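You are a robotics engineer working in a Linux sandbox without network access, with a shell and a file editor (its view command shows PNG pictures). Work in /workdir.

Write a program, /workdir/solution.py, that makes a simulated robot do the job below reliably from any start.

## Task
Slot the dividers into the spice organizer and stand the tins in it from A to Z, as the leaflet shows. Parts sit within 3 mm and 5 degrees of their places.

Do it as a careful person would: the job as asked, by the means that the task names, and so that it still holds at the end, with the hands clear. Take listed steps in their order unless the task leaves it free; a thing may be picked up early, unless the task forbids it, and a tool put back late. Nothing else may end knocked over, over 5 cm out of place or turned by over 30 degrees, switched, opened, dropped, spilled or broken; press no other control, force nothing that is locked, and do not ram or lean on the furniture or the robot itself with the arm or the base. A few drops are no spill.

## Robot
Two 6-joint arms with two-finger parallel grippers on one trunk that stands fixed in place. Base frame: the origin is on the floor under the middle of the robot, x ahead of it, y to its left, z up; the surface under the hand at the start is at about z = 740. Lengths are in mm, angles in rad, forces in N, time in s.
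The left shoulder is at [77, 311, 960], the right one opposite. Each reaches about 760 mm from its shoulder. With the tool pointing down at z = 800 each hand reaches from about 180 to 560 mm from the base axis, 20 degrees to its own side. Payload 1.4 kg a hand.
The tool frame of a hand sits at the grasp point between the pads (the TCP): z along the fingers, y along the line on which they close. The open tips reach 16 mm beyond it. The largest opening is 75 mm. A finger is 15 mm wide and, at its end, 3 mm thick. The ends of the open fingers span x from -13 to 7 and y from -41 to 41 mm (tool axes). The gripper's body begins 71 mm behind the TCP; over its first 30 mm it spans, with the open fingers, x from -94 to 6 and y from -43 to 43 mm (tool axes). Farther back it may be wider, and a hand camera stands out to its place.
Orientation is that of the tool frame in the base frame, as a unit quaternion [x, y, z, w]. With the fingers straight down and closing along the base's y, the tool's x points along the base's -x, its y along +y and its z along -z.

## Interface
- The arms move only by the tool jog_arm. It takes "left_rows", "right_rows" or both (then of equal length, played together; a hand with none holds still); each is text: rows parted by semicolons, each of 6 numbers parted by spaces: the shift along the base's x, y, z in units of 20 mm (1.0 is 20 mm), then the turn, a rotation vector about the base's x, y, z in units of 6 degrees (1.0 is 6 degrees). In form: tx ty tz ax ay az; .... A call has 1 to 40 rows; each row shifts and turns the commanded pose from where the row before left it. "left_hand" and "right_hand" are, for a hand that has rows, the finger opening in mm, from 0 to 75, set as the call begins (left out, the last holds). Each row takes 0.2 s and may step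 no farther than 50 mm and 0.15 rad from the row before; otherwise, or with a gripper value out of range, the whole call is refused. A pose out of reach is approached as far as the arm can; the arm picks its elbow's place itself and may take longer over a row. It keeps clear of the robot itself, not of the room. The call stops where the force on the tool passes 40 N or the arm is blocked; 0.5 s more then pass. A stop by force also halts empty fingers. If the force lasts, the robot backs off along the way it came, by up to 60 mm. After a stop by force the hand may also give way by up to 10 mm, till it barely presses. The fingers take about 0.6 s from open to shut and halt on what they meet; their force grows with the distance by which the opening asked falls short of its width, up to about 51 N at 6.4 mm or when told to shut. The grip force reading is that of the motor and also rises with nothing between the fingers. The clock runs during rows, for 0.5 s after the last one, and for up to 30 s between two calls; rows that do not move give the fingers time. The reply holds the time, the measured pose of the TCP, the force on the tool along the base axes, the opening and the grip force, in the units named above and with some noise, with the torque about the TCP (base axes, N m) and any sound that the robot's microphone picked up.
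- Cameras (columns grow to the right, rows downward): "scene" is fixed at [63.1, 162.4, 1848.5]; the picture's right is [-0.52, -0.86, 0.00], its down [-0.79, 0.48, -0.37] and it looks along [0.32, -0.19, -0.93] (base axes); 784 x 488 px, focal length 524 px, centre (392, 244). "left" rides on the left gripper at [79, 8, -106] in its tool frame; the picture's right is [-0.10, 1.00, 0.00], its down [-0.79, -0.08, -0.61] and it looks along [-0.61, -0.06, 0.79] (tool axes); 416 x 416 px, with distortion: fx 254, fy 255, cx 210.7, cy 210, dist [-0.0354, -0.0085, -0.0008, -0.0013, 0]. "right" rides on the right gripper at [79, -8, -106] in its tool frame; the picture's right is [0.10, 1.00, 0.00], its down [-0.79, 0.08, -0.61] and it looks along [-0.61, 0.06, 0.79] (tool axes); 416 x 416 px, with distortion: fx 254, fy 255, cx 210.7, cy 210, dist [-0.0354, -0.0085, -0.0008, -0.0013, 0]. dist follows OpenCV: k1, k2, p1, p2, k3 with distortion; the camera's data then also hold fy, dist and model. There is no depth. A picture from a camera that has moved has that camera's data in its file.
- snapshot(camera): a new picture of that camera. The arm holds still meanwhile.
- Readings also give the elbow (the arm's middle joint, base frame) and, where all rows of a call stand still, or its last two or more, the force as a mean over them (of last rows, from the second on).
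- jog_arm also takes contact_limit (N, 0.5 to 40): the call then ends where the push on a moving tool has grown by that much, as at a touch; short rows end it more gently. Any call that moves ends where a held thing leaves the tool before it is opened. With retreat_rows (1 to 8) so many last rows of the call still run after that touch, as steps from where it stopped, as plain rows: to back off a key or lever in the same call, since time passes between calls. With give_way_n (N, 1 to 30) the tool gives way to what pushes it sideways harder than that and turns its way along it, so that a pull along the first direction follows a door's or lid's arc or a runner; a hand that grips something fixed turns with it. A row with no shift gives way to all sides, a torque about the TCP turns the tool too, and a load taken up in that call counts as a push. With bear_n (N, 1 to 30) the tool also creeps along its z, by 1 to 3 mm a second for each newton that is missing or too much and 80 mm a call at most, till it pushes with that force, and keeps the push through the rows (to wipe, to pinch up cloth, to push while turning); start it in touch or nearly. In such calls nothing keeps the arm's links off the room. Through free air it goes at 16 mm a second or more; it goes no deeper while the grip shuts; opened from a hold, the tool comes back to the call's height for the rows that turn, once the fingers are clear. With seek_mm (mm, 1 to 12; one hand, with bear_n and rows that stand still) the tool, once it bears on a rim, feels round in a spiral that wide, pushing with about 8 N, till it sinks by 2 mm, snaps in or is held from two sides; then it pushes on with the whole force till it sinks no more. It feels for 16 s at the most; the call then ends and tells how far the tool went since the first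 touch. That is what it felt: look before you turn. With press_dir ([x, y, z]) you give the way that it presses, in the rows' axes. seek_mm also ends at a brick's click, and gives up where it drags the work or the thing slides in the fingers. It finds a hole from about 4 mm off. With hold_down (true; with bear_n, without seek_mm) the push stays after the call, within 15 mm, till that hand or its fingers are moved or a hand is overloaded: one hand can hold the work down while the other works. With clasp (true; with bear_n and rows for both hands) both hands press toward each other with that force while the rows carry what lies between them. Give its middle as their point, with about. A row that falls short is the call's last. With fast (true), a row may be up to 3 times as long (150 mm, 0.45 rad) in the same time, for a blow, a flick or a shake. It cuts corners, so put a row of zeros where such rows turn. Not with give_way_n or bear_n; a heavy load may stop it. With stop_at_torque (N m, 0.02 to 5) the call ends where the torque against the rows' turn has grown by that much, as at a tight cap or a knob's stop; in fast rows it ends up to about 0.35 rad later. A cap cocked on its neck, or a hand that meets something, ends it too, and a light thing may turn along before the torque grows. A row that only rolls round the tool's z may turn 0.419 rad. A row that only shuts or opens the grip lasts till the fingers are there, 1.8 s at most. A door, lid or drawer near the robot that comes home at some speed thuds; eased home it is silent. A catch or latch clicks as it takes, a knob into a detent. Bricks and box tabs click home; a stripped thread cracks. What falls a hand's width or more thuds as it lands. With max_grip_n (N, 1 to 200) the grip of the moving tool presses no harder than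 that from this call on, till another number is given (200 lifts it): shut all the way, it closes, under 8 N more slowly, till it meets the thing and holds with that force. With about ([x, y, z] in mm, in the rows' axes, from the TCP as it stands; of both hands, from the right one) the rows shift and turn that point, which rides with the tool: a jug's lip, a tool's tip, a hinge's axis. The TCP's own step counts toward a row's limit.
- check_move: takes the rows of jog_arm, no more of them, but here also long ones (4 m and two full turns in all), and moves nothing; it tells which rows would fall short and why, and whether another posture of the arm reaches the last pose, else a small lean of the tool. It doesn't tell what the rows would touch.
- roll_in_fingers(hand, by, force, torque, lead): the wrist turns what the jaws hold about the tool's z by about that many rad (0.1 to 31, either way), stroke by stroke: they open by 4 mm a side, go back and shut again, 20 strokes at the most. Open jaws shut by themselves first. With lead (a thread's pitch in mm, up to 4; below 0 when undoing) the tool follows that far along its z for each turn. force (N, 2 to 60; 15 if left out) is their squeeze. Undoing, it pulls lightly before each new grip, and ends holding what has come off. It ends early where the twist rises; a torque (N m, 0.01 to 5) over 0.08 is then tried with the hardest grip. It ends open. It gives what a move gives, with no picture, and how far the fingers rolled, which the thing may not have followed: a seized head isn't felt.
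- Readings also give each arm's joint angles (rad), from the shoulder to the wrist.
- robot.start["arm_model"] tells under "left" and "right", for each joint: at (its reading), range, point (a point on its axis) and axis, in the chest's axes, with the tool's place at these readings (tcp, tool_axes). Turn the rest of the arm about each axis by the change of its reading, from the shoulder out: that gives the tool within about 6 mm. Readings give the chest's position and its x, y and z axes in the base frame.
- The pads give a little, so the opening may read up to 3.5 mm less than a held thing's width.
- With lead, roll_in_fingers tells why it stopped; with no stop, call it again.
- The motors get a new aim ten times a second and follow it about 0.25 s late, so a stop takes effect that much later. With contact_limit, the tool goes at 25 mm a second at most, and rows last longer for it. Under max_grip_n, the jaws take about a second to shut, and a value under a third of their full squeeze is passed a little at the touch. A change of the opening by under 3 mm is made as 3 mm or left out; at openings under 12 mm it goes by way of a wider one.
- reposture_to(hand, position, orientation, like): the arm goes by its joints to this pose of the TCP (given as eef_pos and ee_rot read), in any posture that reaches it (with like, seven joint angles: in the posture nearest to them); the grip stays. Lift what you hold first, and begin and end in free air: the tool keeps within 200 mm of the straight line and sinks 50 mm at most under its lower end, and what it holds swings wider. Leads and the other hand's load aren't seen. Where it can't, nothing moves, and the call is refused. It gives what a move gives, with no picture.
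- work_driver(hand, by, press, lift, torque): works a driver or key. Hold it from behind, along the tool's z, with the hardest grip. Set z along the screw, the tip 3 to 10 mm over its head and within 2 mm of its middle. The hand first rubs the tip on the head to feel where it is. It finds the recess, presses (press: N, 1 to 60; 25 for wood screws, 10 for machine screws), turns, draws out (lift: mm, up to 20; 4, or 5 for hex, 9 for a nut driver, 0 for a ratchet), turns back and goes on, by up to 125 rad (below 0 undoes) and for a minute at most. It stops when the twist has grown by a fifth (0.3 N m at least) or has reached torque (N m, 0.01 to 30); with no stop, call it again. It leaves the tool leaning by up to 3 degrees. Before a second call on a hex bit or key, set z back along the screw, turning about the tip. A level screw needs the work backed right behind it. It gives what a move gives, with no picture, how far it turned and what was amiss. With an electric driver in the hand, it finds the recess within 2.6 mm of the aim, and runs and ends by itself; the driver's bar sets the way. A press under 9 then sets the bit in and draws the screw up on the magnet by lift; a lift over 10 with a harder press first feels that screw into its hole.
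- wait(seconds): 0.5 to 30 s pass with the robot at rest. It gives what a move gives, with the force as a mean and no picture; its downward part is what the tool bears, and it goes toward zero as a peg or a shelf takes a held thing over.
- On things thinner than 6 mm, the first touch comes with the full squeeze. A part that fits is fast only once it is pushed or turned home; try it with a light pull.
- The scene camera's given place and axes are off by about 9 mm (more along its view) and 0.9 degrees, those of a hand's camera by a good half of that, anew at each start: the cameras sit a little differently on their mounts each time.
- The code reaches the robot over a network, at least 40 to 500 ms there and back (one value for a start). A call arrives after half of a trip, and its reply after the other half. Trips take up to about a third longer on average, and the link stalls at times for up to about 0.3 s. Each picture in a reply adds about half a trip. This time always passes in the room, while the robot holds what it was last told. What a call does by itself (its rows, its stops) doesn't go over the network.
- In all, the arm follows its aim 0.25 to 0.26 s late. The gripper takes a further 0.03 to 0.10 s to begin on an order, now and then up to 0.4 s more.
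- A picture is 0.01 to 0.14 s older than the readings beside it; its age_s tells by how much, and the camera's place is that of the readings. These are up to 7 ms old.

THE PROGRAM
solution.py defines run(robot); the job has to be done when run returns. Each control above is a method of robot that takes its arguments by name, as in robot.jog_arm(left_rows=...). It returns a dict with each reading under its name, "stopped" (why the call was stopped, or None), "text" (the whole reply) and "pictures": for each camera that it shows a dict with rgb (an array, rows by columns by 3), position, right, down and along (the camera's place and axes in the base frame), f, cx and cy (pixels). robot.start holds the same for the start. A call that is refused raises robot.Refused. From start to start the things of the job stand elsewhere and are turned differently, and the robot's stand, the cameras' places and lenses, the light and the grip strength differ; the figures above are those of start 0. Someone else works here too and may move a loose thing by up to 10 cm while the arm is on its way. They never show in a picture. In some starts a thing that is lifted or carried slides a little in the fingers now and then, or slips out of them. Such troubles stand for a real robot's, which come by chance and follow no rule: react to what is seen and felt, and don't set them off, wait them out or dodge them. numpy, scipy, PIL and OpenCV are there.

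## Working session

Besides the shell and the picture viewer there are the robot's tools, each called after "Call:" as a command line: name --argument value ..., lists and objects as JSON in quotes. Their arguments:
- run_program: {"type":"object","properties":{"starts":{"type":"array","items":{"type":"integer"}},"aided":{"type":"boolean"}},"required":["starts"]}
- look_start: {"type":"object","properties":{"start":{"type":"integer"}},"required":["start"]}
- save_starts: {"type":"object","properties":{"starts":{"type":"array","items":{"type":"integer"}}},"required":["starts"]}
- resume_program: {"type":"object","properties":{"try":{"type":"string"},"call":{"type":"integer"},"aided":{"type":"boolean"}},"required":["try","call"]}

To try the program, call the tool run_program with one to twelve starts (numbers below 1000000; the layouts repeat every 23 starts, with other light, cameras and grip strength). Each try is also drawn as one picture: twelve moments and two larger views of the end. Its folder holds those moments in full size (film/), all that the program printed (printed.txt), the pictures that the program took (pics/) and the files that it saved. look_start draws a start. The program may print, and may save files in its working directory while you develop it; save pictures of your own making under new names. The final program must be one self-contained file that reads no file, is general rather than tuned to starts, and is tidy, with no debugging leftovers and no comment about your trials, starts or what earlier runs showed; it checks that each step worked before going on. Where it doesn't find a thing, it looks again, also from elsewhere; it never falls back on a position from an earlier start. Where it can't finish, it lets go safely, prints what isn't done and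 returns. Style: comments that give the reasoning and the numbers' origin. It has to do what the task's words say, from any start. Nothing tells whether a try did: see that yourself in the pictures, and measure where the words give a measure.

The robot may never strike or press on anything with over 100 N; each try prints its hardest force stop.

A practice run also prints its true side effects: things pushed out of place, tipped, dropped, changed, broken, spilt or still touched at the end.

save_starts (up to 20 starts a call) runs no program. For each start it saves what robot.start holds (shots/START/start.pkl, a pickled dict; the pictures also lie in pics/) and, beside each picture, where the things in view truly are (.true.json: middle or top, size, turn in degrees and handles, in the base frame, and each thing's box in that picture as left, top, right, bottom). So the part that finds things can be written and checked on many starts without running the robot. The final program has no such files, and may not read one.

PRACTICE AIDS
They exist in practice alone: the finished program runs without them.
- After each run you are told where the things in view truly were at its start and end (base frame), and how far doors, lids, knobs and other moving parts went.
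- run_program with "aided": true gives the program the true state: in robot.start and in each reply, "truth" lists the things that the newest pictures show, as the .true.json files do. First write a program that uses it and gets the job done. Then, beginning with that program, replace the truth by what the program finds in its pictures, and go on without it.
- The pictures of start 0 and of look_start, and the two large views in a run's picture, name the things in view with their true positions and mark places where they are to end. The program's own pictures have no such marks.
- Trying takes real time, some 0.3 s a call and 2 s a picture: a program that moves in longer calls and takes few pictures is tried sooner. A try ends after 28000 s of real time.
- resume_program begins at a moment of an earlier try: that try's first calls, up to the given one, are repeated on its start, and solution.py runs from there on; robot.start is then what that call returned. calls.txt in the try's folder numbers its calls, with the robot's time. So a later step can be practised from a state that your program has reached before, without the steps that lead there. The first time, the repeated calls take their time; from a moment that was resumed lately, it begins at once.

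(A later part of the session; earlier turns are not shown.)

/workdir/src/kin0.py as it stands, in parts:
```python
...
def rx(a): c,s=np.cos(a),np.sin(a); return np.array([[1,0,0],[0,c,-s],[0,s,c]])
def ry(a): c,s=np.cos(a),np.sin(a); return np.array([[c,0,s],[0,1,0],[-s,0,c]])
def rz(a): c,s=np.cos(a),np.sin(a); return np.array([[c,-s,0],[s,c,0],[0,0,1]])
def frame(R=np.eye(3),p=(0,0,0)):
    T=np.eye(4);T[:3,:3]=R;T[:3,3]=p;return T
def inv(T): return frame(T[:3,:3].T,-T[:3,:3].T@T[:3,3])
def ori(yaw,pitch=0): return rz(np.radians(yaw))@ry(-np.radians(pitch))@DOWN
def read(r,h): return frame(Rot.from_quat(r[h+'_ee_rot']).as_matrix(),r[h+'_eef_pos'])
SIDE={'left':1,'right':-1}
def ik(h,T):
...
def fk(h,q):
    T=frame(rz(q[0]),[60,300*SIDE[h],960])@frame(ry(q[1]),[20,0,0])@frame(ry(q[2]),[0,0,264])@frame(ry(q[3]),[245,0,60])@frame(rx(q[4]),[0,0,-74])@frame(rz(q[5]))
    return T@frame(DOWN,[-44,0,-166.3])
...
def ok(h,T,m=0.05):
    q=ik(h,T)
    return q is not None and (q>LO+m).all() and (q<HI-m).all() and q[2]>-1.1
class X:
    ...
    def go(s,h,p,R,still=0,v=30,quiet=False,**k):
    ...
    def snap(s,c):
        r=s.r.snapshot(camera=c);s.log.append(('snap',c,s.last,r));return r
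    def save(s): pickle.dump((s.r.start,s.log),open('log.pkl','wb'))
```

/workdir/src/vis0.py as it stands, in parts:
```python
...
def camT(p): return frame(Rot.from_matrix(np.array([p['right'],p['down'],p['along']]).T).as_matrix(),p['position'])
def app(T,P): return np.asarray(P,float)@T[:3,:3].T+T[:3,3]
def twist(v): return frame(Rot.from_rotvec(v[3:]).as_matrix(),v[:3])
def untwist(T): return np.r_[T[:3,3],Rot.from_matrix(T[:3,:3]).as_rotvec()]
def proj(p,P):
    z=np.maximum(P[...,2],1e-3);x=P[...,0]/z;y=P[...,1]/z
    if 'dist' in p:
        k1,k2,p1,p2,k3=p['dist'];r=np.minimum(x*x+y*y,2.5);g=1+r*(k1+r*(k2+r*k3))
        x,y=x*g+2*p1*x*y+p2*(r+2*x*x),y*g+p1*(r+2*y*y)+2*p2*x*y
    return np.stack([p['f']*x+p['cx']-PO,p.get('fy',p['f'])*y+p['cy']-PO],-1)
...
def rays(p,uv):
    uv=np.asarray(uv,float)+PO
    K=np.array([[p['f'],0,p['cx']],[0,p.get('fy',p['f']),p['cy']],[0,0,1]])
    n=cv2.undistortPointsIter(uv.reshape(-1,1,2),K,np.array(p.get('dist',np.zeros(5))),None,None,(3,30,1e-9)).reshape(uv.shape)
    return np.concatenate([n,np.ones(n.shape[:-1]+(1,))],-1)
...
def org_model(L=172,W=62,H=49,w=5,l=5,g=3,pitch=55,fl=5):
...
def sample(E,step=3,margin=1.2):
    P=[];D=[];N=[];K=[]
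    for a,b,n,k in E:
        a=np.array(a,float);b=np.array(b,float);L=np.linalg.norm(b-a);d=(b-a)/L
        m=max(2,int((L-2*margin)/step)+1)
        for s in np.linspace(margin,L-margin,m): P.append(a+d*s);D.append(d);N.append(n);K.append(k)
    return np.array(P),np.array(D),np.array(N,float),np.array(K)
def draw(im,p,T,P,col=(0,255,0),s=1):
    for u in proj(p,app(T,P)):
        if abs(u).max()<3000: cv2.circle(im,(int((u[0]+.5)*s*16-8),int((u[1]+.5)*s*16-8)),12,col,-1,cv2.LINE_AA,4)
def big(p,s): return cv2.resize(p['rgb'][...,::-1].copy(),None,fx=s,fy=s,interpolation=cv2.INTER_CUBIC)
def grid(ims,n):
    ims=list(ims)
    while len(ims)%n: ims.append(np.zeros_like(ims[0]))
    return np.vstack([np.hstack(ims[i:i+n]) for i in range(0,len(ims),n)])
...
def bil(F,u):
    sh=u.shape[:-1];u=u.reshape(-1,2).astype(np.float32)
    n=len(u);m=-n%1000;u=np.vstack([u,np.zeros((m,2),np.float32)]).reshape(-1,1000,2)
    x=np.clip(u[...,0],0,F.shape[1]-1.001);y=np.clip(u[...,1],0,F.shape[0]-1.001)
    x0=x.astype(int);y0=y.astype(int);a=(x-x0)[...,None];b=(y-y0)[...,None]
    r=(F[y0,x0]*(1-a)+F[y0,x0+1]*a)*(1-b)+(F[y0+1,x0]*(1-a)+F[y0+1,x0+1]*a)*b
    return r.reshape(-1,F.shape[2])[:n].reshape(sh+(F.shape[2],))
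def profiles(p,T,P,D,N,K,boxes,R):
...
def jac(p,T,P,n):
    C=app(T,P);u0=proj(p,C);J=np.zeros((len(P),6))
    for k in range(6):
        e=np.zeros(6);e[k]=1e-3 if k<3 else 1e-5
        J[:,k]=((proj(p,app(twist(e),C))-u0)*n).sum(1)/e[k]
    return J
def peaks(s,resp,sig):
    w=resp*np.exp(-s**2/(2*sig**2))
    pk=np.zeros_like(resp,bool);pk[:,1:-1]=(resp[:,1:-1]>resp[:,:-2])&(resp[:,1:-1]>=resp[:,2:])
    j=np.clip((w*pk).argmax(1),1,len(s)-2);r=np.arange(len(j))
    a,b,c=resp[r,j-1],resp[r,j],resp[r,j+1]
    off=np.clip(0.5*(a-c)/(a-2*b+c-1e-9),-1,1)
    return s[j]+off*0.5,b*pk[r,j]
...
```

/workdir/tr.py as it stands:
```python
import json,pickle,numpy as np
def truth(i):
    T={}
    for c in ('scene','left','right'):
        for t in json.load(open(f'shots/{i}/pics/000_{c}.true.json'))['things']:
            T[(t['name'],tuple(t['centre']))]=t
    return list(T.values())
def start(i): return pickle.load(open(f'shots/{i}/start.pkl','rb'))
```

```bash
cd /workdir; cat > t5.py <<'E'
import os;os.environ['OPENBLAS_NUM_THREADS']='1'
exec(open('src/kin0.py').read());exec(open('src/vis0.py').read())
np.set_printoptions(precision=3)
out=pickle.load(open('fits.pkl','rb'))
b,E=org_model(L=171.8,W=61.8,w=5,l=4.3,g=2.8)
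P,D,N,K=sample(E,2)
kinds=['inner','gtop','gside','outer','foot','corner']
views=[[r[1],r[3],r[0],run,r[2]] for run in out for r in out[run][1]]
ex=np.zeros(2*len(kinds)+2)
for it in range(6):
    n_g=len(ex);A=np.zeros((n_g,n_g));bb=np.zeros(n_g);keep=[];allr=[]
    B=np.array([np.char.startswith(K,k)*1. for k in kinds])
    Pm=P+N*(ex[6:12]@B)[:,None]
    for v in views:
        p0,T=v[:2];p=dict(p0);p['cx']+=ex[12];p['cy']+=ex[13]
        i,u,n,s,resp=profiles(p,T,Pm,D,N,K,b*[[[.999,.999,.96]]]+[0,0,1.],3);d,a=peaks(s,resp,2.)
        p0['F']=p['F'];p0['mask']=p['mask']
        J=jac(p,T,Pm[i],n);sc=((proj(p,app(T,Pm[i]+0.01*N[i]))-u)*n).sum(1)/0.01
        d=d-ex[:6]@B[:,i];G=np.vstack([B[:,i],B[:,i]*sc,n.T]).T
        w=np.clip(a/0.25,0,1)**2/(1+(d/(1.2 if it<2 else 0.7))**2)**2
        H=J.T@(J*w[:,None]);Hi=np.linalg.inv(H);C=J.T@(G*w[:,None]);gj=J.T@(w*d)
        A+=G.T@(G*w[:,None])-C.T@Hi@C;bb+=G.T@(w*d)-C.T@Hi@gj;keep.append((Hi,C,gj));allr.append(((w*d*d).sum(),w.sum()))
        v[5:]=[H]
    pr=np.r_[[1]*6,[1e6,1e6,1e6,1,1,1],1,1]
    x=np.linalg.solve(A+np.diag(pr),bb-pr*ex)
    for v,(Hi,C,gj) in zip(views,keep): v[1]=twist(Hi@(gj-C@x))@v[1]
    ex+=x
    print(ex,np.sqrt(np.sum(allr,0)[0]/np.sum(allr,0)[1]),np.sum(allr,0)[1])
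pickle.dump(({r:out[r][0] for r in out},[({k:x for k,x in v[0].items() if k not in('F','mask')},*v[1:]) for v in views]),open('fits2.pkl','wb'))
E
python3 t5.py
cat > t6.py <<'E'
import os;os.environ['OPENBLAS_NUM_THREADS']='1'
exec(open('src/kin0.py').read());exec(open('src/vis0.py').read())
from scipy.optimize import least_squares
Os,views=pickle.load(open('fits2.pkl','rb'))
def joints(h,q):
    Ts=[frame(rz(q[0]),[60,300*SIDE[h],960])]
    for A in (frame(ry(q[1]),[20,0,0]),frame(ry(q[2]),[0,0,264]),frame(ry(q[3]),[245,0,60]),frame(rx(q[4]),[0,0,-74]),frame(rz(q[5]))): Ts.append(Ts[-1]@A)
    return Ts
def torque(h,q):
    Ts=joints(h,q);ms=[(1,1.2,[0,0,132]),(2,1.0,[120,0,55]),(3,0.45,[0,0,-55]),(4,0.35,[0,0,-10]),(5,0.7,[-5,0,-80])]
    ax=[2,1,1,1,0,2];t=np.zeros(6)
    for j in range(6):
        for l,m,c in ms:
            if l>=j: t[j]+=np.cross(app(Ts[l],c)-Ts[j][:3,3],[0,0,-9.81e-3*m])@Ts[j][:3,ax[j]]
    return t
for h in SIDE:
    Ms=[untwist(inv(read(v[4],h))@camT(v[0])) for v in views if v[2]==h]
    print(h,np.median(Ms,0),np.std(Ms,0)*[1,1,1,57,57,57]);globals()['M'+h]=twist(np.median(Ms,0))
for run,O in Os.items():
  for h in SIDE:
    V=[v for v in views if v[2]==h and v[3]==run];M=globals()['M'+h]
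    qs=[ik(h,camT(v[0])@inv(M)) for v in V];ts=[torque(h,q) for q in qs]
    for mode in (0,1,2):
      def res(x,show=False):
        r=[];raw=[]
        for v,q,t in zip(V,qs,ts):
            dq=x[:6]+(x[15:21]*t if mode else 0)+(x[21:27]*np.tanh(t/0.1) if mode>1 else 0)
            C=fk(h,q+np.radians(dq))@M@twist(x[6:12]*[1,1,1,.01745,.01745,.01745])
            Tp=inv(C)@O@frame(rz(np.radians(x[14])),[x[12],x[13],0])
            e=untwist(inv(M@inv(M)@v[1])@Tp) # in organizer frame
            e=untwist(M@Tp@inv(M@v[1]))*[1,1,1,57.3,57.3,57.3];raw.append(e)
            r.append(e/[.5,.5,.5,.15,.15,.15])
        if show: return np.array(raw)
        return np.r_[np.ravel(r),x/np.r_[[3]*6,[4]*3,[1]*3,.3,.3,.3,[1]*6,[1]*6]]
      s=least_squares(res,np.zeros(27),loss='soft_l1');x=s.x
      print(run,h,mode,'rms',res(x,True).std(0),'off',x[:6],'mount',x[6:12],'k',x[16:20] if mode else '',x[22:27] if mode>1 else '')
E
python3 t6.py
```

```text
[-0.071  0.032 -0.036 -0.336 -0.431 -0.315 -0.     0.    -0.    -0.048  1.418  0.13   0.383  0.005] 0.3581817556774671 106862.19869706158
[-0.049  0.037 -0.045 -0.415 -0.54  -0.355 -0.     0.    -0.    -0.044  1.747  0.124  0.471 -0.153] 0.27689234928264134 114576.43539534943
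[-0.032  0.03  -0.045 -0.494 -0.593 -0.382 -0.     0.    -0.     0.032  1.854  0.141  0.431 -0.122] 0.22166581250088316 102147.74804575708
[-0.024  0.027 -0.044 -0.529 -0.61  -0.341 -0.     0.    -0.     0.067  1.895  0.129  0.413 -0.099] 0.21730644556592882 102147.91557772727
[-0.022  0.026 -0.044 -0.542 -0.614 -0.383 -0.     0.    -0.     0.08   1.902  0.149  0.402 -0.125] 0.216149386402847 102750.02409684786
[-0.019  0.025 -0.044 -0.554 -0.618 -0.315 -0.     0.    -0.     0.092  1.919  0.123  0.397 -0.083] 0.21520370058219088 102109.52767331795
left [  79.18    7.74 -106.79   -0.5    -0.55    1.6 ] [0.31 0.25 0.27 0.1  0.07 0.07]
right [  79.51   -7.49 -105.87   -0.53   -0.48    1.42] [0.39 0.41 0.25 0.07 0.1  0.06]
006_start21 left 0 rms [1.03 0.73 1.24 0.18 0.12 0.12] off [ 0.03  0.72  0.22  0.42  0.75 -0.49] mount [-0.66  4.33  1.88  0.46  0.37  0.53] k  
006_start21 left 1 rms [0.79 0.67 1.29 0.18 0.13 0.11] off [ 0.01  0.67 -0.1   0.29  0.71 -0.55] mount [-0.45  4.05  1.71  0.63  0.38  0.5 ] k [ 0.01  0.04  0.27 -0.9 ] 
006_start21 left 2 rms [0.76 0.63 1.3  0.18 0.13 0.11] off [ 0.02  0.6  -0.27  1.22  0.7  -0.62] mount [-0.34  3.85  1.79  0.64  0.38  0.48] k [ 0.01  0.06  0.42 -0.71] [ 0.07 -0.03 -0.95 -0.05 -0.01]
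006_start21 right 0 rms [0.48 0.52 0.74 0.12 0.09 0.2 ] off [ 0.51 -0.27  0.91 -1.23 -1.68 -3.06] mount [ 2.33 -3.04  0.32 -0.13 -0.1  -0.11] k  
006_start21 right 1 rms [0.45 0.52 0.63 0.11 0.09 0.2 ] off [ 0.62 -1.19  0.8  -1.05 -1.68 -2.97] mount [ 2.06 -4.81  1.12 -0.1  -0.09 -0.08] k [ 0.06  0.03  0.31 -0.18] 
006_start21 right 2 rms [0.45 0.51 0.62 0.1  0.08 0.2 ] off [ 0.62 -1.08  0.77 -1.04 -1.68 -2.98] mount [ 2.06 -4.9   1.3  -0.16 -0.08 -0.07] k [ 0.06  0.01  0.35 -0.57] [-0.11  0.08  0.03  0.15 -0.02]
006_start0 left 0 rms [0.97 0.86 0.74 0.16 0.14 0.18] off [-0.84  0.26  0.36 -0.95  2.05  0.32] mount [-2.6  -4.48 -5.83  0.35 -0.12  0.22] k  
006_start0 left 1 rms [0.94 0.72 0.6  0.18 0.14 0.16] off [-0.82 -0.49 -1.   -0.67  2.03  0.2 ] mount [-2.36 -6.18 -3.98  0.05 -0.15  0.18] k [0.06 0.21 0.52 1.3 ] 
006_start0 left 2 rms [0.77 0.75 0.63 0.18 0.21 0.13] off [-0.84 -0.36 -0.62 -0.84  1.9   0.18] mount [-2.09 -5.71 -4.23  0.07 -0.01  0.27] k [0.05 0.17 0.24 2.7 ] [-0.04 -0.07  0.3  -0.27  0.01]
006_start0 right 0 rms [0.75 0.89 1.17 0.22 0.25 0.23] off [ 0.31  0.02  0.11 -2.46 -0.8  -0.13] mount [-2.05  2.62 -9.31  0.12 -0.07  0.3 ] k  
006_start0 right 1 rms [0.67 0.66 0.99 0.17 0.22 0.21] off [ 0.38 -0.81  4.   -2.76 -0.79 -0.24] mount [ -2.     2.4  -10.04   0.29  -0.1    0.28] k [ 0.06 -0.67  0.9  -1.28] 
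006_start0 right 2 rms [0.66 0.67 0.97 0.17 0.22 0.21] off [ 0.38 -0.74  3.46 -2.72 -0.81 -0.25] mount [-1.98  2.37 -9.97  0.28 -0.11  0.28] k [ 0.07 -0.62  0.75 -0.46] [-0.08  0.26  0.05 -0.15  0.01]
006_start14 left 0 rms [0.67 0.8  0.61 0.15 0.13 0.14] off [-0.13  0.62 -0.3   2.36  0.8  -2.26] mount [-3.55  1.41 -1.13 -1.07 -0.1   0.81] k  
006_start14 left 1 rms [0.42 0.63 0.7  0.22 0.12 0.13] off [-0.01  1.12 -2.57  2.26  0.83 -2.47] mount [-3.16  1.35 -0.54 -1.06 -0.15  0.71] k [-0.02  0.3   0.66 -0.34] 
006_start14 left 2 rms [0.39 0.64 0.7  0.21 0.12 0.13] off [-0.01  1.02 -2.35  2.43  0.81 -2.45] mount [-3.19  1.32 -0.33 -1.14 -0.15  0.71] k [-0.02  0.29  0.78 -0.89] [ 0.11 -0.21 -0.15  0.22 -0.01]
006_start14 right 0 rms [0.52 0.57 0.54 0.15 0.08 0.15] off [ 0.31 -0.01  0.52  0.12 -0.96  3.76] mount [ 1.27 -1.49 -3.09 -0.58  0.1  -0.49] k  
006_start14 right 1 rms [0.45 0.51 0.5  0.15 0.09 0.13] off [ 0.35 -0.46 -0.37  0.28 -0.89  3.83] mount [ 1.11 -2.99 -2.42 -0.53  0.06 -0.5 ] k [ 0.03  0.13  0.26 -0.48] 
006_start14 right 2 rms [0.45 0.5  0.5  0.14 0.09 0.13] off [ 0.36 -0.43 -0.29  0.09 -0.88  3.83] mount [ 1.07 -3.1  -2.24 -0.58  0.05 -0.51] k [ 0.03  0.12  0.3  -0.92] [-0.05 -0.03  0.24  0.15 -0.04]
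```

```bash
cd /workdir; cat src/kin0.py - > solution.py <<'E'
def run(robot):
    import io,contextlib
    x=X(robot)
    with contextlib.redirect_stdout(open('moves.txt','w')):
        x.go('left',[260,460,1000],ori(0));x.go('right',[260,-460,1000],ori(0))
        for h in SIDE:
            o=[k for k in SIDE if k!=h][0];s=SIDE[h]
            p=[400,s*240,900];R=ori(0,-10)
            x.go(h,p,R,still=3)
            for w in (75,60,45,30,15,0,75):
                x.go(h,p,R,still=6,**{h+'_hand':w});x.snap(h)
        # one hand looks at the other
        x.go('right',[380,-250,1000],ori(0))
        x.go('left',[380,150,1000],ori(-60,30))
        for yaw,pos in ((0,[380,-110,900]),(90,[380,-130,900]),(45,[380,-130,900]),(-45,[380,-110,900])):
            x.go('right',pos,ori(yaw),still=3,right_hand=45)
            for lp,lo in (([380,60,960],ori(-90,35)),([330,50,940],ori(-75,45))):
                x.go('left',lp,lo,still=3);x.snap('left')
    x.save()
E
```

```text
(no output)
```

Call:
run_program --starts '[21]'

```text
start 21: the program ran to its end; ended at 76 s after 54 calls; force stops 0; side effects: none; picture: runs/007_start21/film.png
truly, at the start (base frame, mm): spice organizer middle [500.0, -47.0, 764.0], turned -90.0 degrees; short divider middle [364.0, -334.0, 764.0], turned -90.0 degrees; short divider middle [400.0, -334.0, 764.0], turned -90.0 degrees; short divider middle [436.0, -334.0, 764.0], turned -90.0 degrees; short divider middle [472.0, -334.0, 764.0], turned -90.0 degrees; short divider middle [508.0, -333.0, 764.0], turned -90.0 degrees; long divider middle [506.0, -441.0, 764.0], turned 0.0 degrees; anise tin middle [618.0, 281.0, 779.0], turned 10.0 degrees; basil tin middle [660.0, 68.0, 775.0], turned 86.0 degrees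; chili tin middle [633.0, -380.0, 779.0], turned -168.0 degrees; dill tin middle [476.0, 285.0, 779.0], turned 11.0 degrees; fennel tin middle [698.0, -167.0, 775.0], turned 7.0 degrees; ginger tin middle [357.0, 15.0, 775.0], turned -134.0 degrees; mace tin middle [372.0, 354.0, 779.0], turned 92.0 degrees; nutmeg tin middle [363.0, -103.0, 775.0], turned -52.0 degrees; oregano tin middle [334.0, 420.0, 775.0], turned 78.0 degrees
truly, at the end (base frame, mm): spice organizer middle [500.0, -47.0, 764.0], turned -90.0 degrees; short divider middle [364.0, -334.0, 764.0], turned -90.0 degrees; short divider middle [400.0, -334.0, 764.0], turned -90.0 degrees; short divider middle [436.0, -334.0, 764.0], turned -90.0 degrees; short divider middle [472.0, -334.0, 764.0], turned -90.0 degrees; short divider middle [508.0, -333.0, 764.0], turned -90.0 degrees; long divider middle [506.0, -441.0, 764.0], turned 0.0 degrees; anise tin middle [618.0, 281.0, 779.0], turned 10.0 degrees; basil tin middle [660.0, 68.0, 775.0], turned 86.0 degrees; chili tin middle [633.0, -380.0, 779.0], turned -168.0 degrees; dill tin middle [476.0, 285.0, 779.0], turned 11.0 degrees; fennel tin middle [698.0, -167.0, 775.0], turned 7.0 degrees; ginger tin middle [357.0, 15.0, 775.0], turned -134.0 degrees; mace tin middle [372.0, 354.0, 779.0], turned 92.0 degrees; nutmeg tin middle [363.0, -103.0, 775.0], turned -52.0 degrees; oregano tin middle [334.0, 420.0, 775.0], turned 78.0 degrees
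```

```bash
cd /workdir; cat > t7.py <<'E'
exec(open('src/kin0.py').read());exec(open('src/vis0.py').read())
st,log=pickle.load(open('runs/007_start21/log.pkl','rb'))
ps=[e[3]['pictures'][e[1]] for e in log if e[0]=='snap']
g=lambda im:(255*(im/255.)**0.55).astype(np.uint8)
cv2.imwrite('v/a.png',grid([g(big(p,1)) for p in ps[14:]],4))
cv2.imwrite('v/b.png',np.vstack([g(big(ps[i],3.5))[560:] for i in (7,10)]))
E
python3 t7.py
```

```text
(no output)
```

View /workdir/v/a.png

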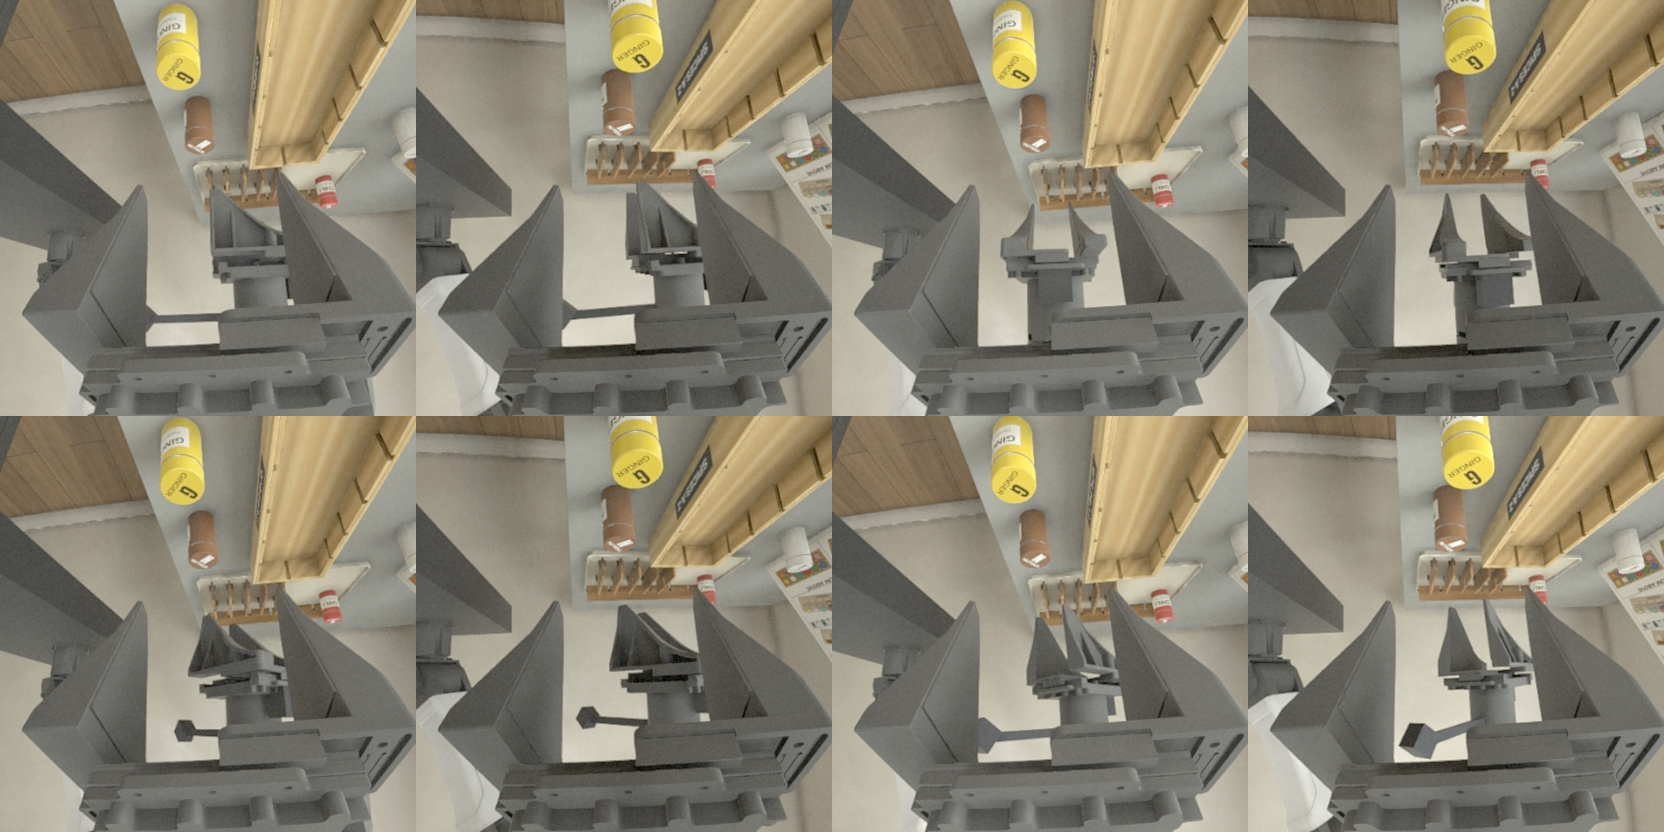

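View /workdir/v/b.png

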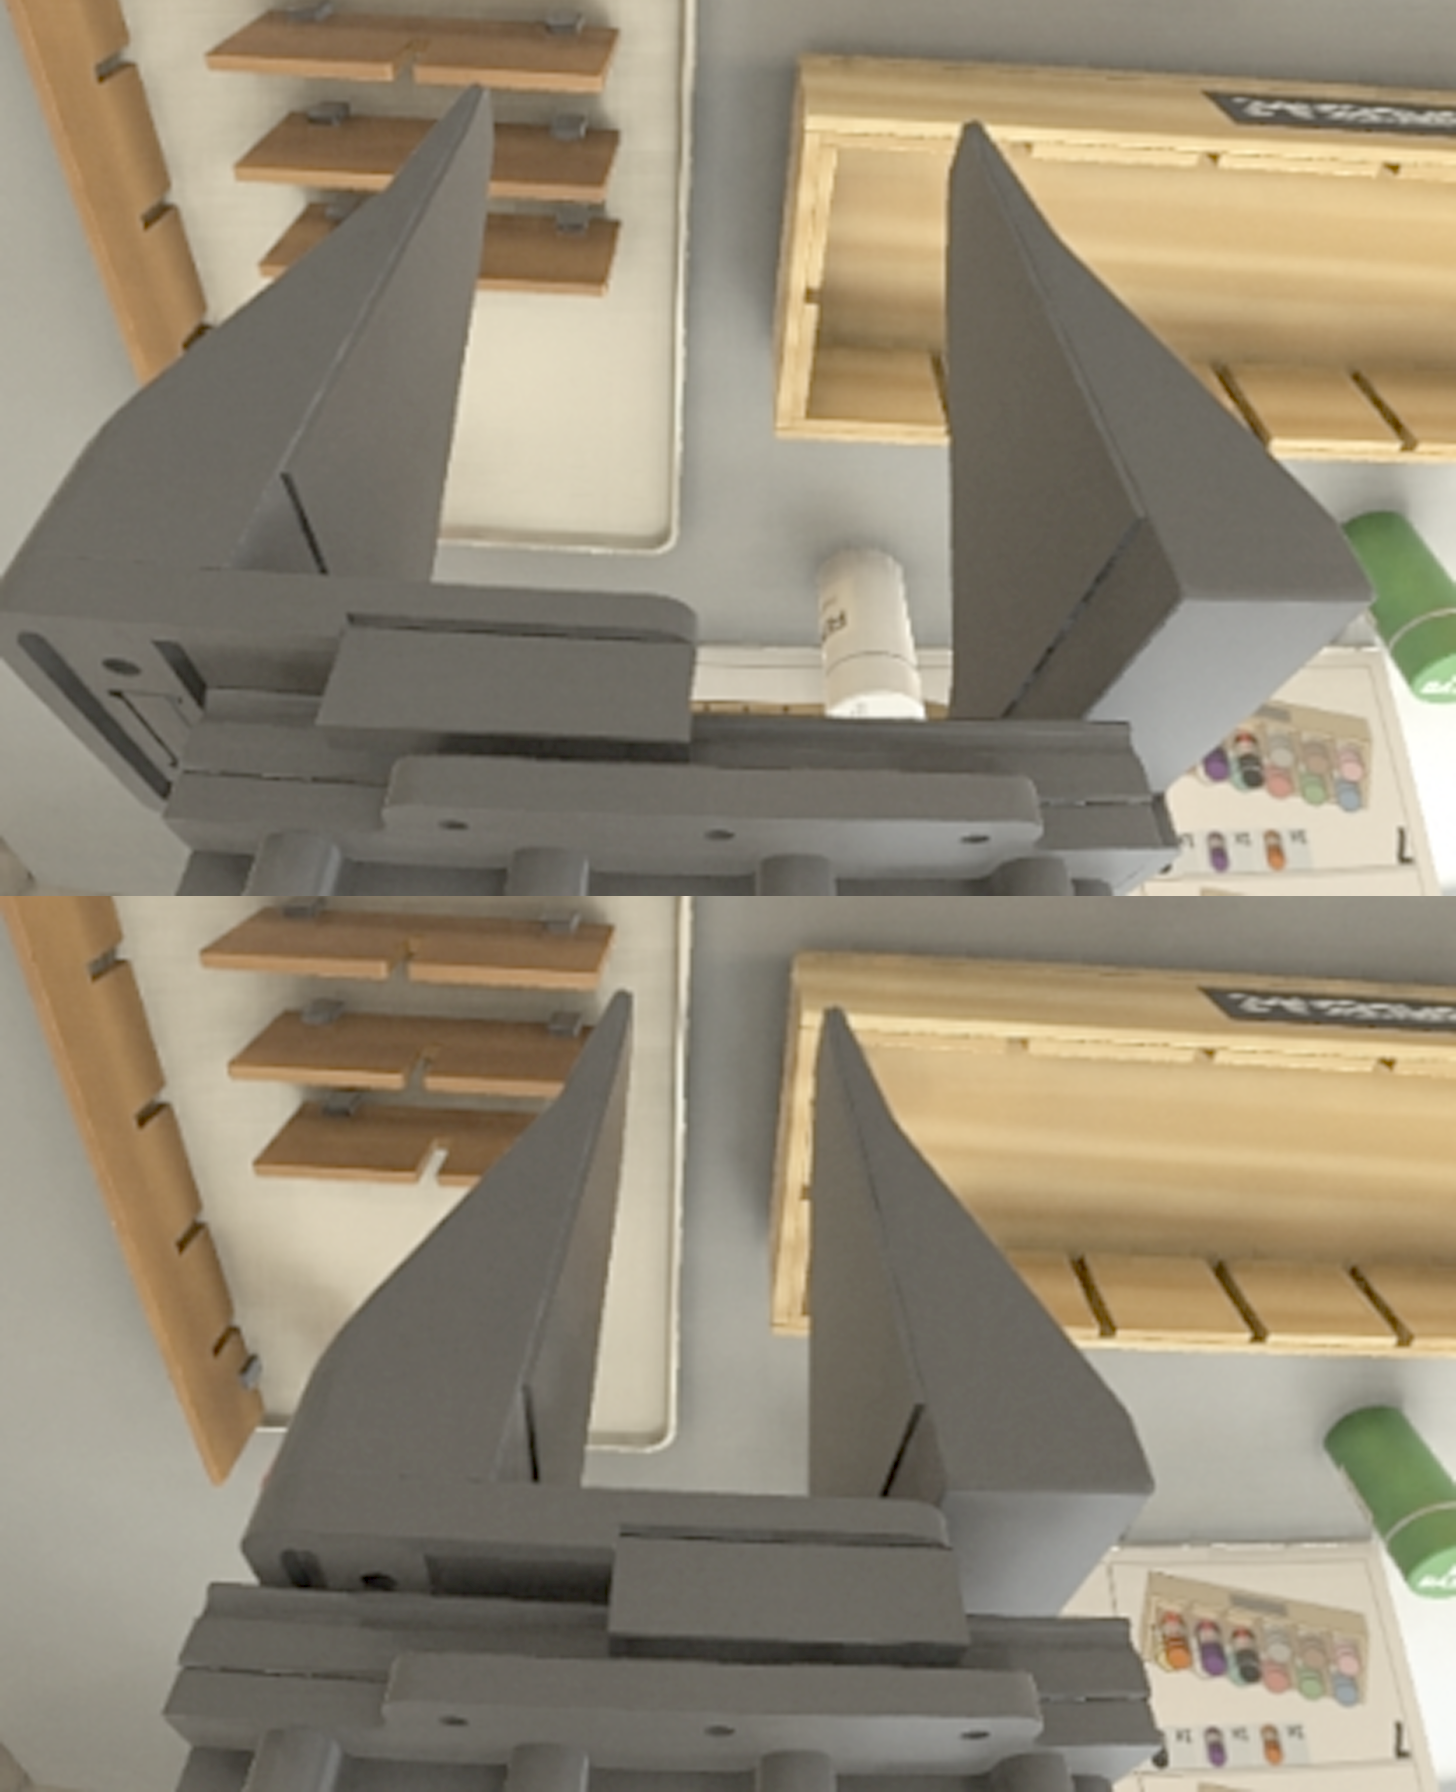

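```bash
cd /workdir; cat > t8.py <<'E'
import os;os.environ['OPENBLAS_NUM_THREADS']='1'
exec(open('src/kin0.py').read());exec(open('src/vis0.py').read())
PO=0.3
from tr import *
from scipy.optimize import least_squares
MN={}
for h in SIDE:
    Ms=np.array([untwist(inv(read(start(i),h))@camT(start(i)['pictures'][h])) for i in range(40)])
    MN[h]=twist(Ms.mean(0));print(h,MN[h].round(4).tolist(),Ms.std(0))
st,log=pickle.load(open('runs/007_start21/log.pkl','rb'))
sn=[e for e in log if e[0]=='snap'];p=sn[7][3]['pictures']['right']
def tri(a,b,s):
    M=MN['right'];r=[M[:3,:3]@rays(p,[(np.array(u)+[0,560]+.5)/3.5-.5])[0] for u in (a,b)]
    o=[M[:3,3]-[0,s*37.5,0],M[:3,3]-[0,s*15,0]]
    t=np.linalg.lstsq(np.c_[r[0],-r[1]],o[1]-o[0],rcond=None)[0]
    return (o[0]+t[0]*r[0]+o[1]+t[1]*r[1])/2
for a,b,s in (((478,86),(622,94),-1),((385,188),(552,202),-1),((105,425),(330,449),-1),((0,585),(243,649),-1),((285,474),(526,489),-1),((972,122),(833,112),1),((1055,237),(893,229),1),((1338,525),(1128,512),1),((1372,598),(1153,591),1),((1183,600),(945,596),1),((1145,517),(921,508),1),((952,170),(820,160),1)):
    print(s,tri(a,b,s))
E
python3 t8.py
```

```text
left [[-0.0971, -0.787, -0.6092, 79.4488], [0.9953, -0.077, -0.0592, 7.7217], [-0.0004, -0.6121, 0.7908, -106.8925], [0.0, 0.0, 0.0, 1.0]] [0.41 0.34 0.26 0.   0.   0.  ]
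right [[0.0978, -0.787, -0.6091, 79.4276], [0.9952, 0.0774, 0.0598, -7.7835], [0.0001, -0.612, 0.7908, -105.7156], [0.0, 0.0, 0.0, 1.0]] [0.88 0.39 0.9  0.   0.   0.  ]
-1 [ 2.   -3.54 12.86]
-1 [  0.46 -10.43 -12.22]
-1 [  0.95 -25.79 -52.86]
-1 [  0.65 -26.26 -70.97]
-1 [  3.24  -5.41 -57.77]
1 [ 3.36 -0.17 11.42]
1 [  3.5    5.63 -15.8 ]
1 [  4.59  23.16 -58.04]
1 [  3.27  23.65 -65.22]
1 [  4.18   3.22 -66.53]
1 [  4.85   2.18 -58.41]
1 [-7.35 -0.47 12.89]
```

```bash
cd /workdir; cat > t9.py <<'E'
import os;os.environ['OPENBLAS_NUM_THREADS']='1'
exec(open('src/kin0.py').read());exec(open('src/vis0.py').read())
PO=0.3
from tr import *
MN={'left':frame(Rot.from_matrix([[-0.0971,-0.787,-0.6092],[0.9953,-0.077,-0.0592],[0,-0.6121,0.7908]]).as_matrix(),[79.4,7.75,-106.8]),
    'right':frame(Rot.from_matrix([[0.0971,-0.787,-0.6092],[0.9953,0.077,0.0592],[0,-0.6121,0.7908]]).as_matrix(),[79.4,-7.75,-105.8])}
V=np.array([[3,2.5,14],[2.5,8,-14],[3,24.5,-56],[2,25,-67],   # outer
            [-7,0,14],[-18,0.3,-5],[-35,0.8,-25],[-55,1.5,-42],   # inner back
            [3,0,14]],float)
SEG=[(0,1,(0,-1,0),10),(1,2,(0,-1,0),18),(2,3,(0,-1,0),6),(4,5,(0,1,0),8),(5,6,(0,1,0),8),(6,7,(0,1,0),8),(8,4,(0,0,-1),4),(0,8,(0,0,-1),1)]
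def fpts(V,w):
    P=[];D=[];N=[];S=[]
    for s in (1,-1):
        for k,(a,b,n,m) in enumerate(SEG):
            A=(V[a]+[0,w/2,0])*[1,s,1];B=(V[b]+[0,w/2,0])*[1,s,1]
            for t in (np.arange(m)+.5)/m: P.append(A+(B-A)*t);D.append((B-A)/np.linalg.norm(B-A));N.append(np.array(n)*[1,s,1]);S.append(k)
    return np.array(P),np.array(D),np.array(N,float),np.array(S)
def meas(p,T,P,D,N,R):
    F=p.setdefault('G',np.sqrt(cv2.GaussianBlur(p['rgb'].astype(np.float32).max(2),(0,0),0.6)+5)[...,None]/8)
    u=proj(p,app(T,P));t=proj(p,app(T,P+D*.5))-u;t/=np.linalg.norm(t,axis=1)[:,None]
    n=np.c_[-t[:,1],t[:,0]];n*=np.sign(((proj(p,app(T,P+N*.5))-u)*n).sum(1))[:,None]
    s=np.arange(-R-1,R+1.01,.5);U=u[:,None]+s[None,:,None]*n[:,None]
    pr=sum(bil(F,U+k*t[:,None])[...,0] for k in (-1,0,1))/3
    resp=np.maximum(pr[:,:-4]-pr[:,4:],0)*(pr[:,4:]<1.35)
    resp[(u[:,0]<3)|(u[:,0]>412)]=0
    return u,n,s[2:-2],resp
groups=[]
for i in range(40):
    s=start(i)
    for h in SIDE: groups.append([h,i,[(s['pictures'][h],s[h+'_gripper_width'])],np.zeros(6)])
for run,i in (('006_start21',21),('006_start0',0),('006_start14',14),('007_start21',21)):
    st,log=pickle.load(open(f'runs/{run}/log.pkl','rb'))
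    for h in SIDE:
        g=[g for g in groups if g[:2]==[h,i]][0]
        g[2]+=[(e[3]['pictures'][h],e[2][h+'_gripper_width']) for e in log if e[0]=='snap' and e[1]==h and e[2][h+'_gripper_width']>25][:12]
PR=1/np.r_[3,3,4,.008,.008,.008]**2
rng=np.random.default_rng(0)
for g in groups:
    p,w=g[2][0];P,D,N,S=fpts(V,w);T=inv(MN[g[0]])
    X=np.c_[rng.normal(size=(3000,3))*[3.5,3.5,5],np.zeros((3000,3))]
    u,n,s,resp=meas(p,T,P,D,N,30);J=jac(p,T,P,n);Rs=gaussian_filter1d(np.minimum(resp,.3),4,axis=1)
    g[3]=X[Rs[np.arange(len(P))[None],np.clip(np.rint((X@J.T+30)*2).astype(int),0,len(s)-1)].sum(1).argmax()]
V0=V.copy()
for it,R in enumerate((8,6,5,4,4,3,3,3,2,2,2,2)):
    ng=V.size;A=np.zeros((ng,ng));b=np.zeros(ng);keep=[];rr=[]
    for g in groups:
        T=twist(g[3])@inv(MN[g[0]]);Js=[];Gs=[];ds=[];ws=[]
        for p,w in g[2]:
            P,D,N,S=fpts(V,w);u,n,s,resp=meas(p,T,P,D,N,R);d,a=peaks(s,resp,R*.7)
            Js.append(jac(p,T,P,n));ds.append(d);ws.append(np.clip(a/.2,0,1)**2/(1+(d/(R*.35))**2)**2*((S<3)|(w>40)))
            JP=np.stack([((proj(p,app(T,P+e*.01))-u)*n).sum(1)/.01 for e in np.eye(3)],1)
            if 'dP' not in globals(): dP=np.array([fpts(V+e.reshape(-1,3),w)[0]-P for e in np.eye(ng)])
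            Gs.append(np.einsum('knc,nc->nk',dP,JP))
        J=np.vstack(Js);G=np.vstack(Gs);d=np.concatenate(ds);w=np.concatenate(ws)
        Hi=np.linalg.inv(J.T@(J*w[:,None])+np.diag(PR));C=J.T@(G*w[:,None]);gj=J.T@(w*d)-PR*g[3]
        A+=G.T@(G*w[:,None])-C.T@Hi@C;b+=G.T@(w*d)-C.T@Hi@gj;keep.append((Hi,C,gj));rr.append(((w*d*d).sum(),w.sum(),len(w)))
    pr=np.full(V.shape,0.3);pr[5:8,2]=30;pr=pr.ravel()
    x=np.linalg.solve(A+np.diag(pr+3),b-pr*(V-V0).ravel());V=V+x.reshape(-1,3)
    for g,(Hi,C,gj) in zip(groups,keep): g[3]=g[3]+Hi@(gj-C@x)
    r=np.sum(rr,0);print(it,np.sqrt(r[0]/r[1]),r[1]/r[2])
print(V)
X=np.array([g[3] for g in groups])*[1,1,1,57.3,57.3,57.3];print(X.mean(0),X.std(0),np.abs(X).max(0))
for g,r in zip(groups,rr):
    if len(g[2])>1 or r[1]/r[2]<0.5: print(g[:2],-g[3]*[1,1,1,57.3,57.3,57.3],r[1]/r[2])
ims=[]
for g in groups[:6]:
    p,w=g[2][0];im=(255*(big(p,2)/255.)**.6).astype(np.uint8);draw(im,p,twist(g[3])@inv(MN[g[0]]),fpts(V,w)[0],s=2);ims.append(im[340:780])
cv2.imwrite('v/a.png',grid(ims,2))
E
python3 t9.py
```

```text
0 1.058033203064922 0.6153664874403426
1 0.4630428325464458 0.7548238355146193
2 0.3585186948394423 0.7638484177631197
3 0.3047108081220082 0.7502873800124763
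4 0.29305509214209047 0.7551590644804203
5 0.25035489770095837 0.7273256301354414
6 0.24327740892006647 0.7317230899145962
7 0.23833954131056614 0.7352575477690086
8 0.1965220948635836 0.6837491291082164
9 0.19211032099966627 0.6882025725951653
10 0.18958145291088224 0.691707749609463
11 0.18796807045717304 0.6945857622443364
[[  5.47   2.18  14.24]
 [  5.08   7.46 -12.96]
 [  5.65  22.91 -51.18]
 [ 11.95  18.82 -61.71]
 [ -6.15  -0.02  13.56]
 [-21.86   0.12  -4.83]
 [-40.42   1.53 -24.94]
 [-55.49   2.47 -41.99]
 [  3.73   0.21  14.31]]
[ 0.26 -1.06  1.49  0.06  0.03  0.02] [2.67 3.04 6.17 0.29 0.23 0.28] [ 6.32  7.34 16.61  0.95  0.56  0.72]
['left', 0] [-2.45 -4.77 -4.39  0.25 -0.09 -0.72] 0.6188582224573581
['right', 0] [-2.89  3.36 -8.15  0.38  0.1   0.35] 0.7526648308629734
['left', 14] [-4.    3.46 -1.78 -0.95 -0.22  0.35] 0.6211499468574916
['right', 14] [ 1.31 -1.34 -3.7  -0.64  0.    0.25] 0.7058481574370615
['left', 21] [-0.65  3.52  2.04  0.51  0.37  0.05] 0.6737028017306872
['right', 21] [ 1.55 -2.8   1.22 -0.02  0.07  0.28] 0.6815751945341953
['left', 39] [ 0.47  3.18 16.61  0.18 -0.05 -0.39] 0.35751305498506925
```

View /workdir/v/a.png

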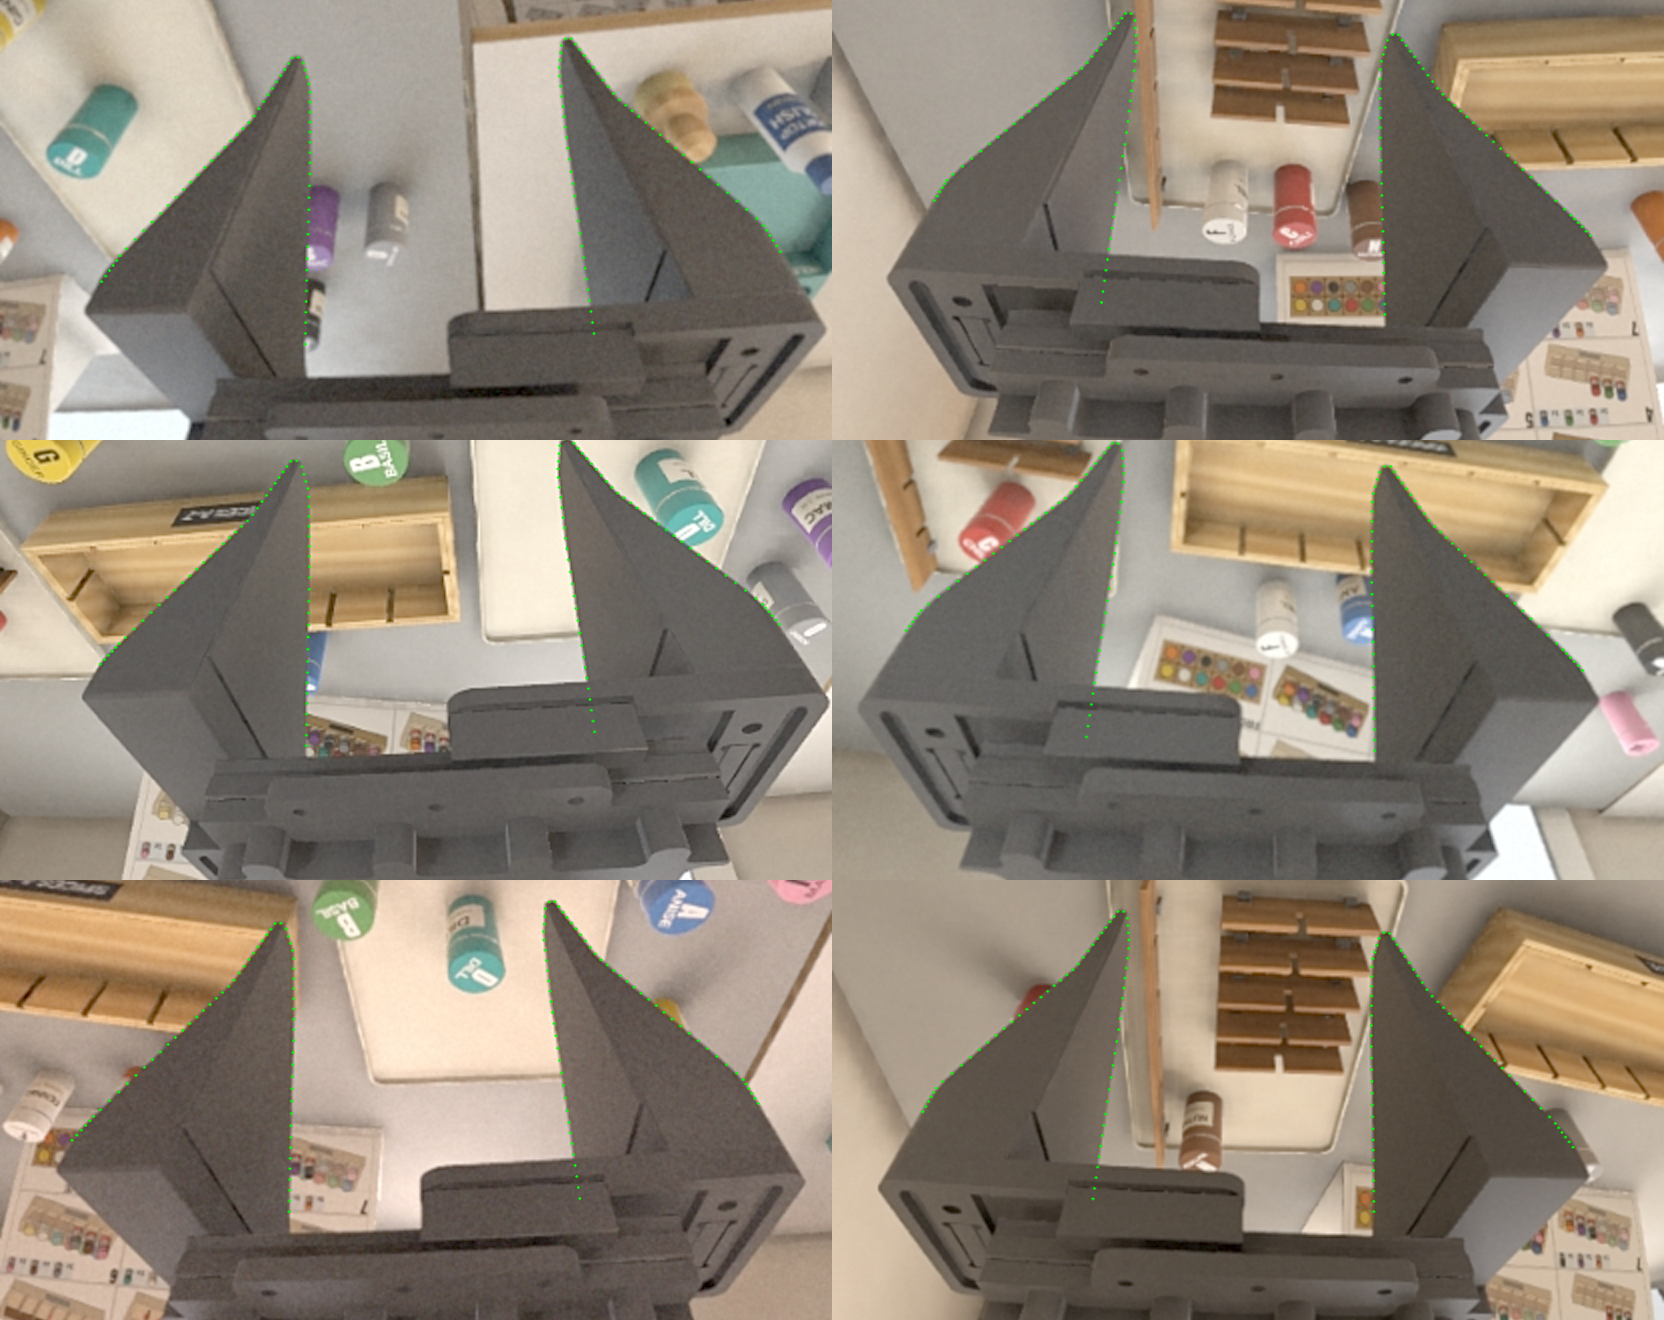

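```bash
cd /workdir; cat > t10.py <<'E'
exec(open('src/kin0.py').read());exec(open('src/vis0.py').read())
M=frame(Rot.from_matrix([[0.0971,-0.787,-0.6092],[0.9953,0.077,0.0592],[0,-0.6121,0.7908]]).as_matrix(),[79.4,-7.75,-105.8])
p=dict(f=254,fy=255,cx=210.7,cy=210)
for pitch in (-20,-10,0,10,20,30):
  print(pitch,[(z,min([r for r in range(100,700,10) if ok('right',frame(ori(0,pitch),[60+r,-300,z]),.08)]+[999]),max([r for r in range(100,700,10) if ok('right',frame(ori(0,pitch),[60+r,-300,z]),.08)]+[0])) for z in (950,1000,1050,1100,1150)])
for r,z,pitch in ((200,1020,0),(220,1050,5),(400,1030,15),(430,1030,20)):
    C=frame(ori(0,pitch),[r,0,z])@M
    d=rays(p,[[210,2],[210,185],[2,100],[414,100]])@C[:3,:3].T
    print(r,z,pitch,C[:3,3],[(C[:3,3]+d*((zz-C[2,3])/d[:,2])[:,None])[:,:2].round().tolist() for zz in (740,810)])
E
python3 t10.py
```

```text
-20 [(950, 100, 200), (1000, 999, 0), (1050, 999, 0), (1100, 999, 0), (1150, 999, 0)]
-10 [(950, 100, 310), (1000, 999, 0), (1050, 999, 0), (1100, 999, 0), (1150, 999, 0)]
0 [(950, 100, 400), (1000, 140, 310), (1050, 999, 0), (1100, 999, 0), (1150, 999, 0)]
10 [(950, 100, 460), (1000, 100, 410), (1050, 220, 300), (1100, 999, 0), (1150, 999, 0)]
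20 [(950, 100, 510), (1000, 100, 480), (1050, 140, 430), (1100, 999, 0), (1150, 999, 0)]
30 [(950, 100, 560), (1000, 100, 530), (1050, 100, 500), (1100, 160, 450), (1150, 999, 0)]
200 1020 0 [ 120.6    -7.75 1125.8 ] [[[111.0, -9.0], [363.0, 15.0], [249.0, -297.0], [191.0, 294.0]], [[113.0, -9.0], [319.0, 11.0], [226.0, -244.0], [179.0, 239.0]]]
220 1050 5 [ 131.68   -7.75 1148.48] [[[157.0, -9.0], [441.0, 18.0], [309.0, -324.0], [244.0, 318.0]], [[153.0, -9.0], [388.0, 14.0], [278.0, -270.0], [225.0, 263.0]]]
400 1030 15 [ 295.92   -7.75 1111.64] [[[386.0, -9.0], [696.0, 20.0], [541.0, -324.0], [472.0, 309.0]], [[369.0, -9.0], [621.0, 15.0], [495.0, -265.0], [439.0, 249.0]]]
430 1030 20 [ 319.2    -7.75 1102.26] [[[441.0, -9.0], [785.0, 22.0], [607.0, -337.0], [532.0, 316.0]], [[418.0, -9.0], [695.0, 17.0], [551.0, -273.0], [491.0, 253.0]]]
```

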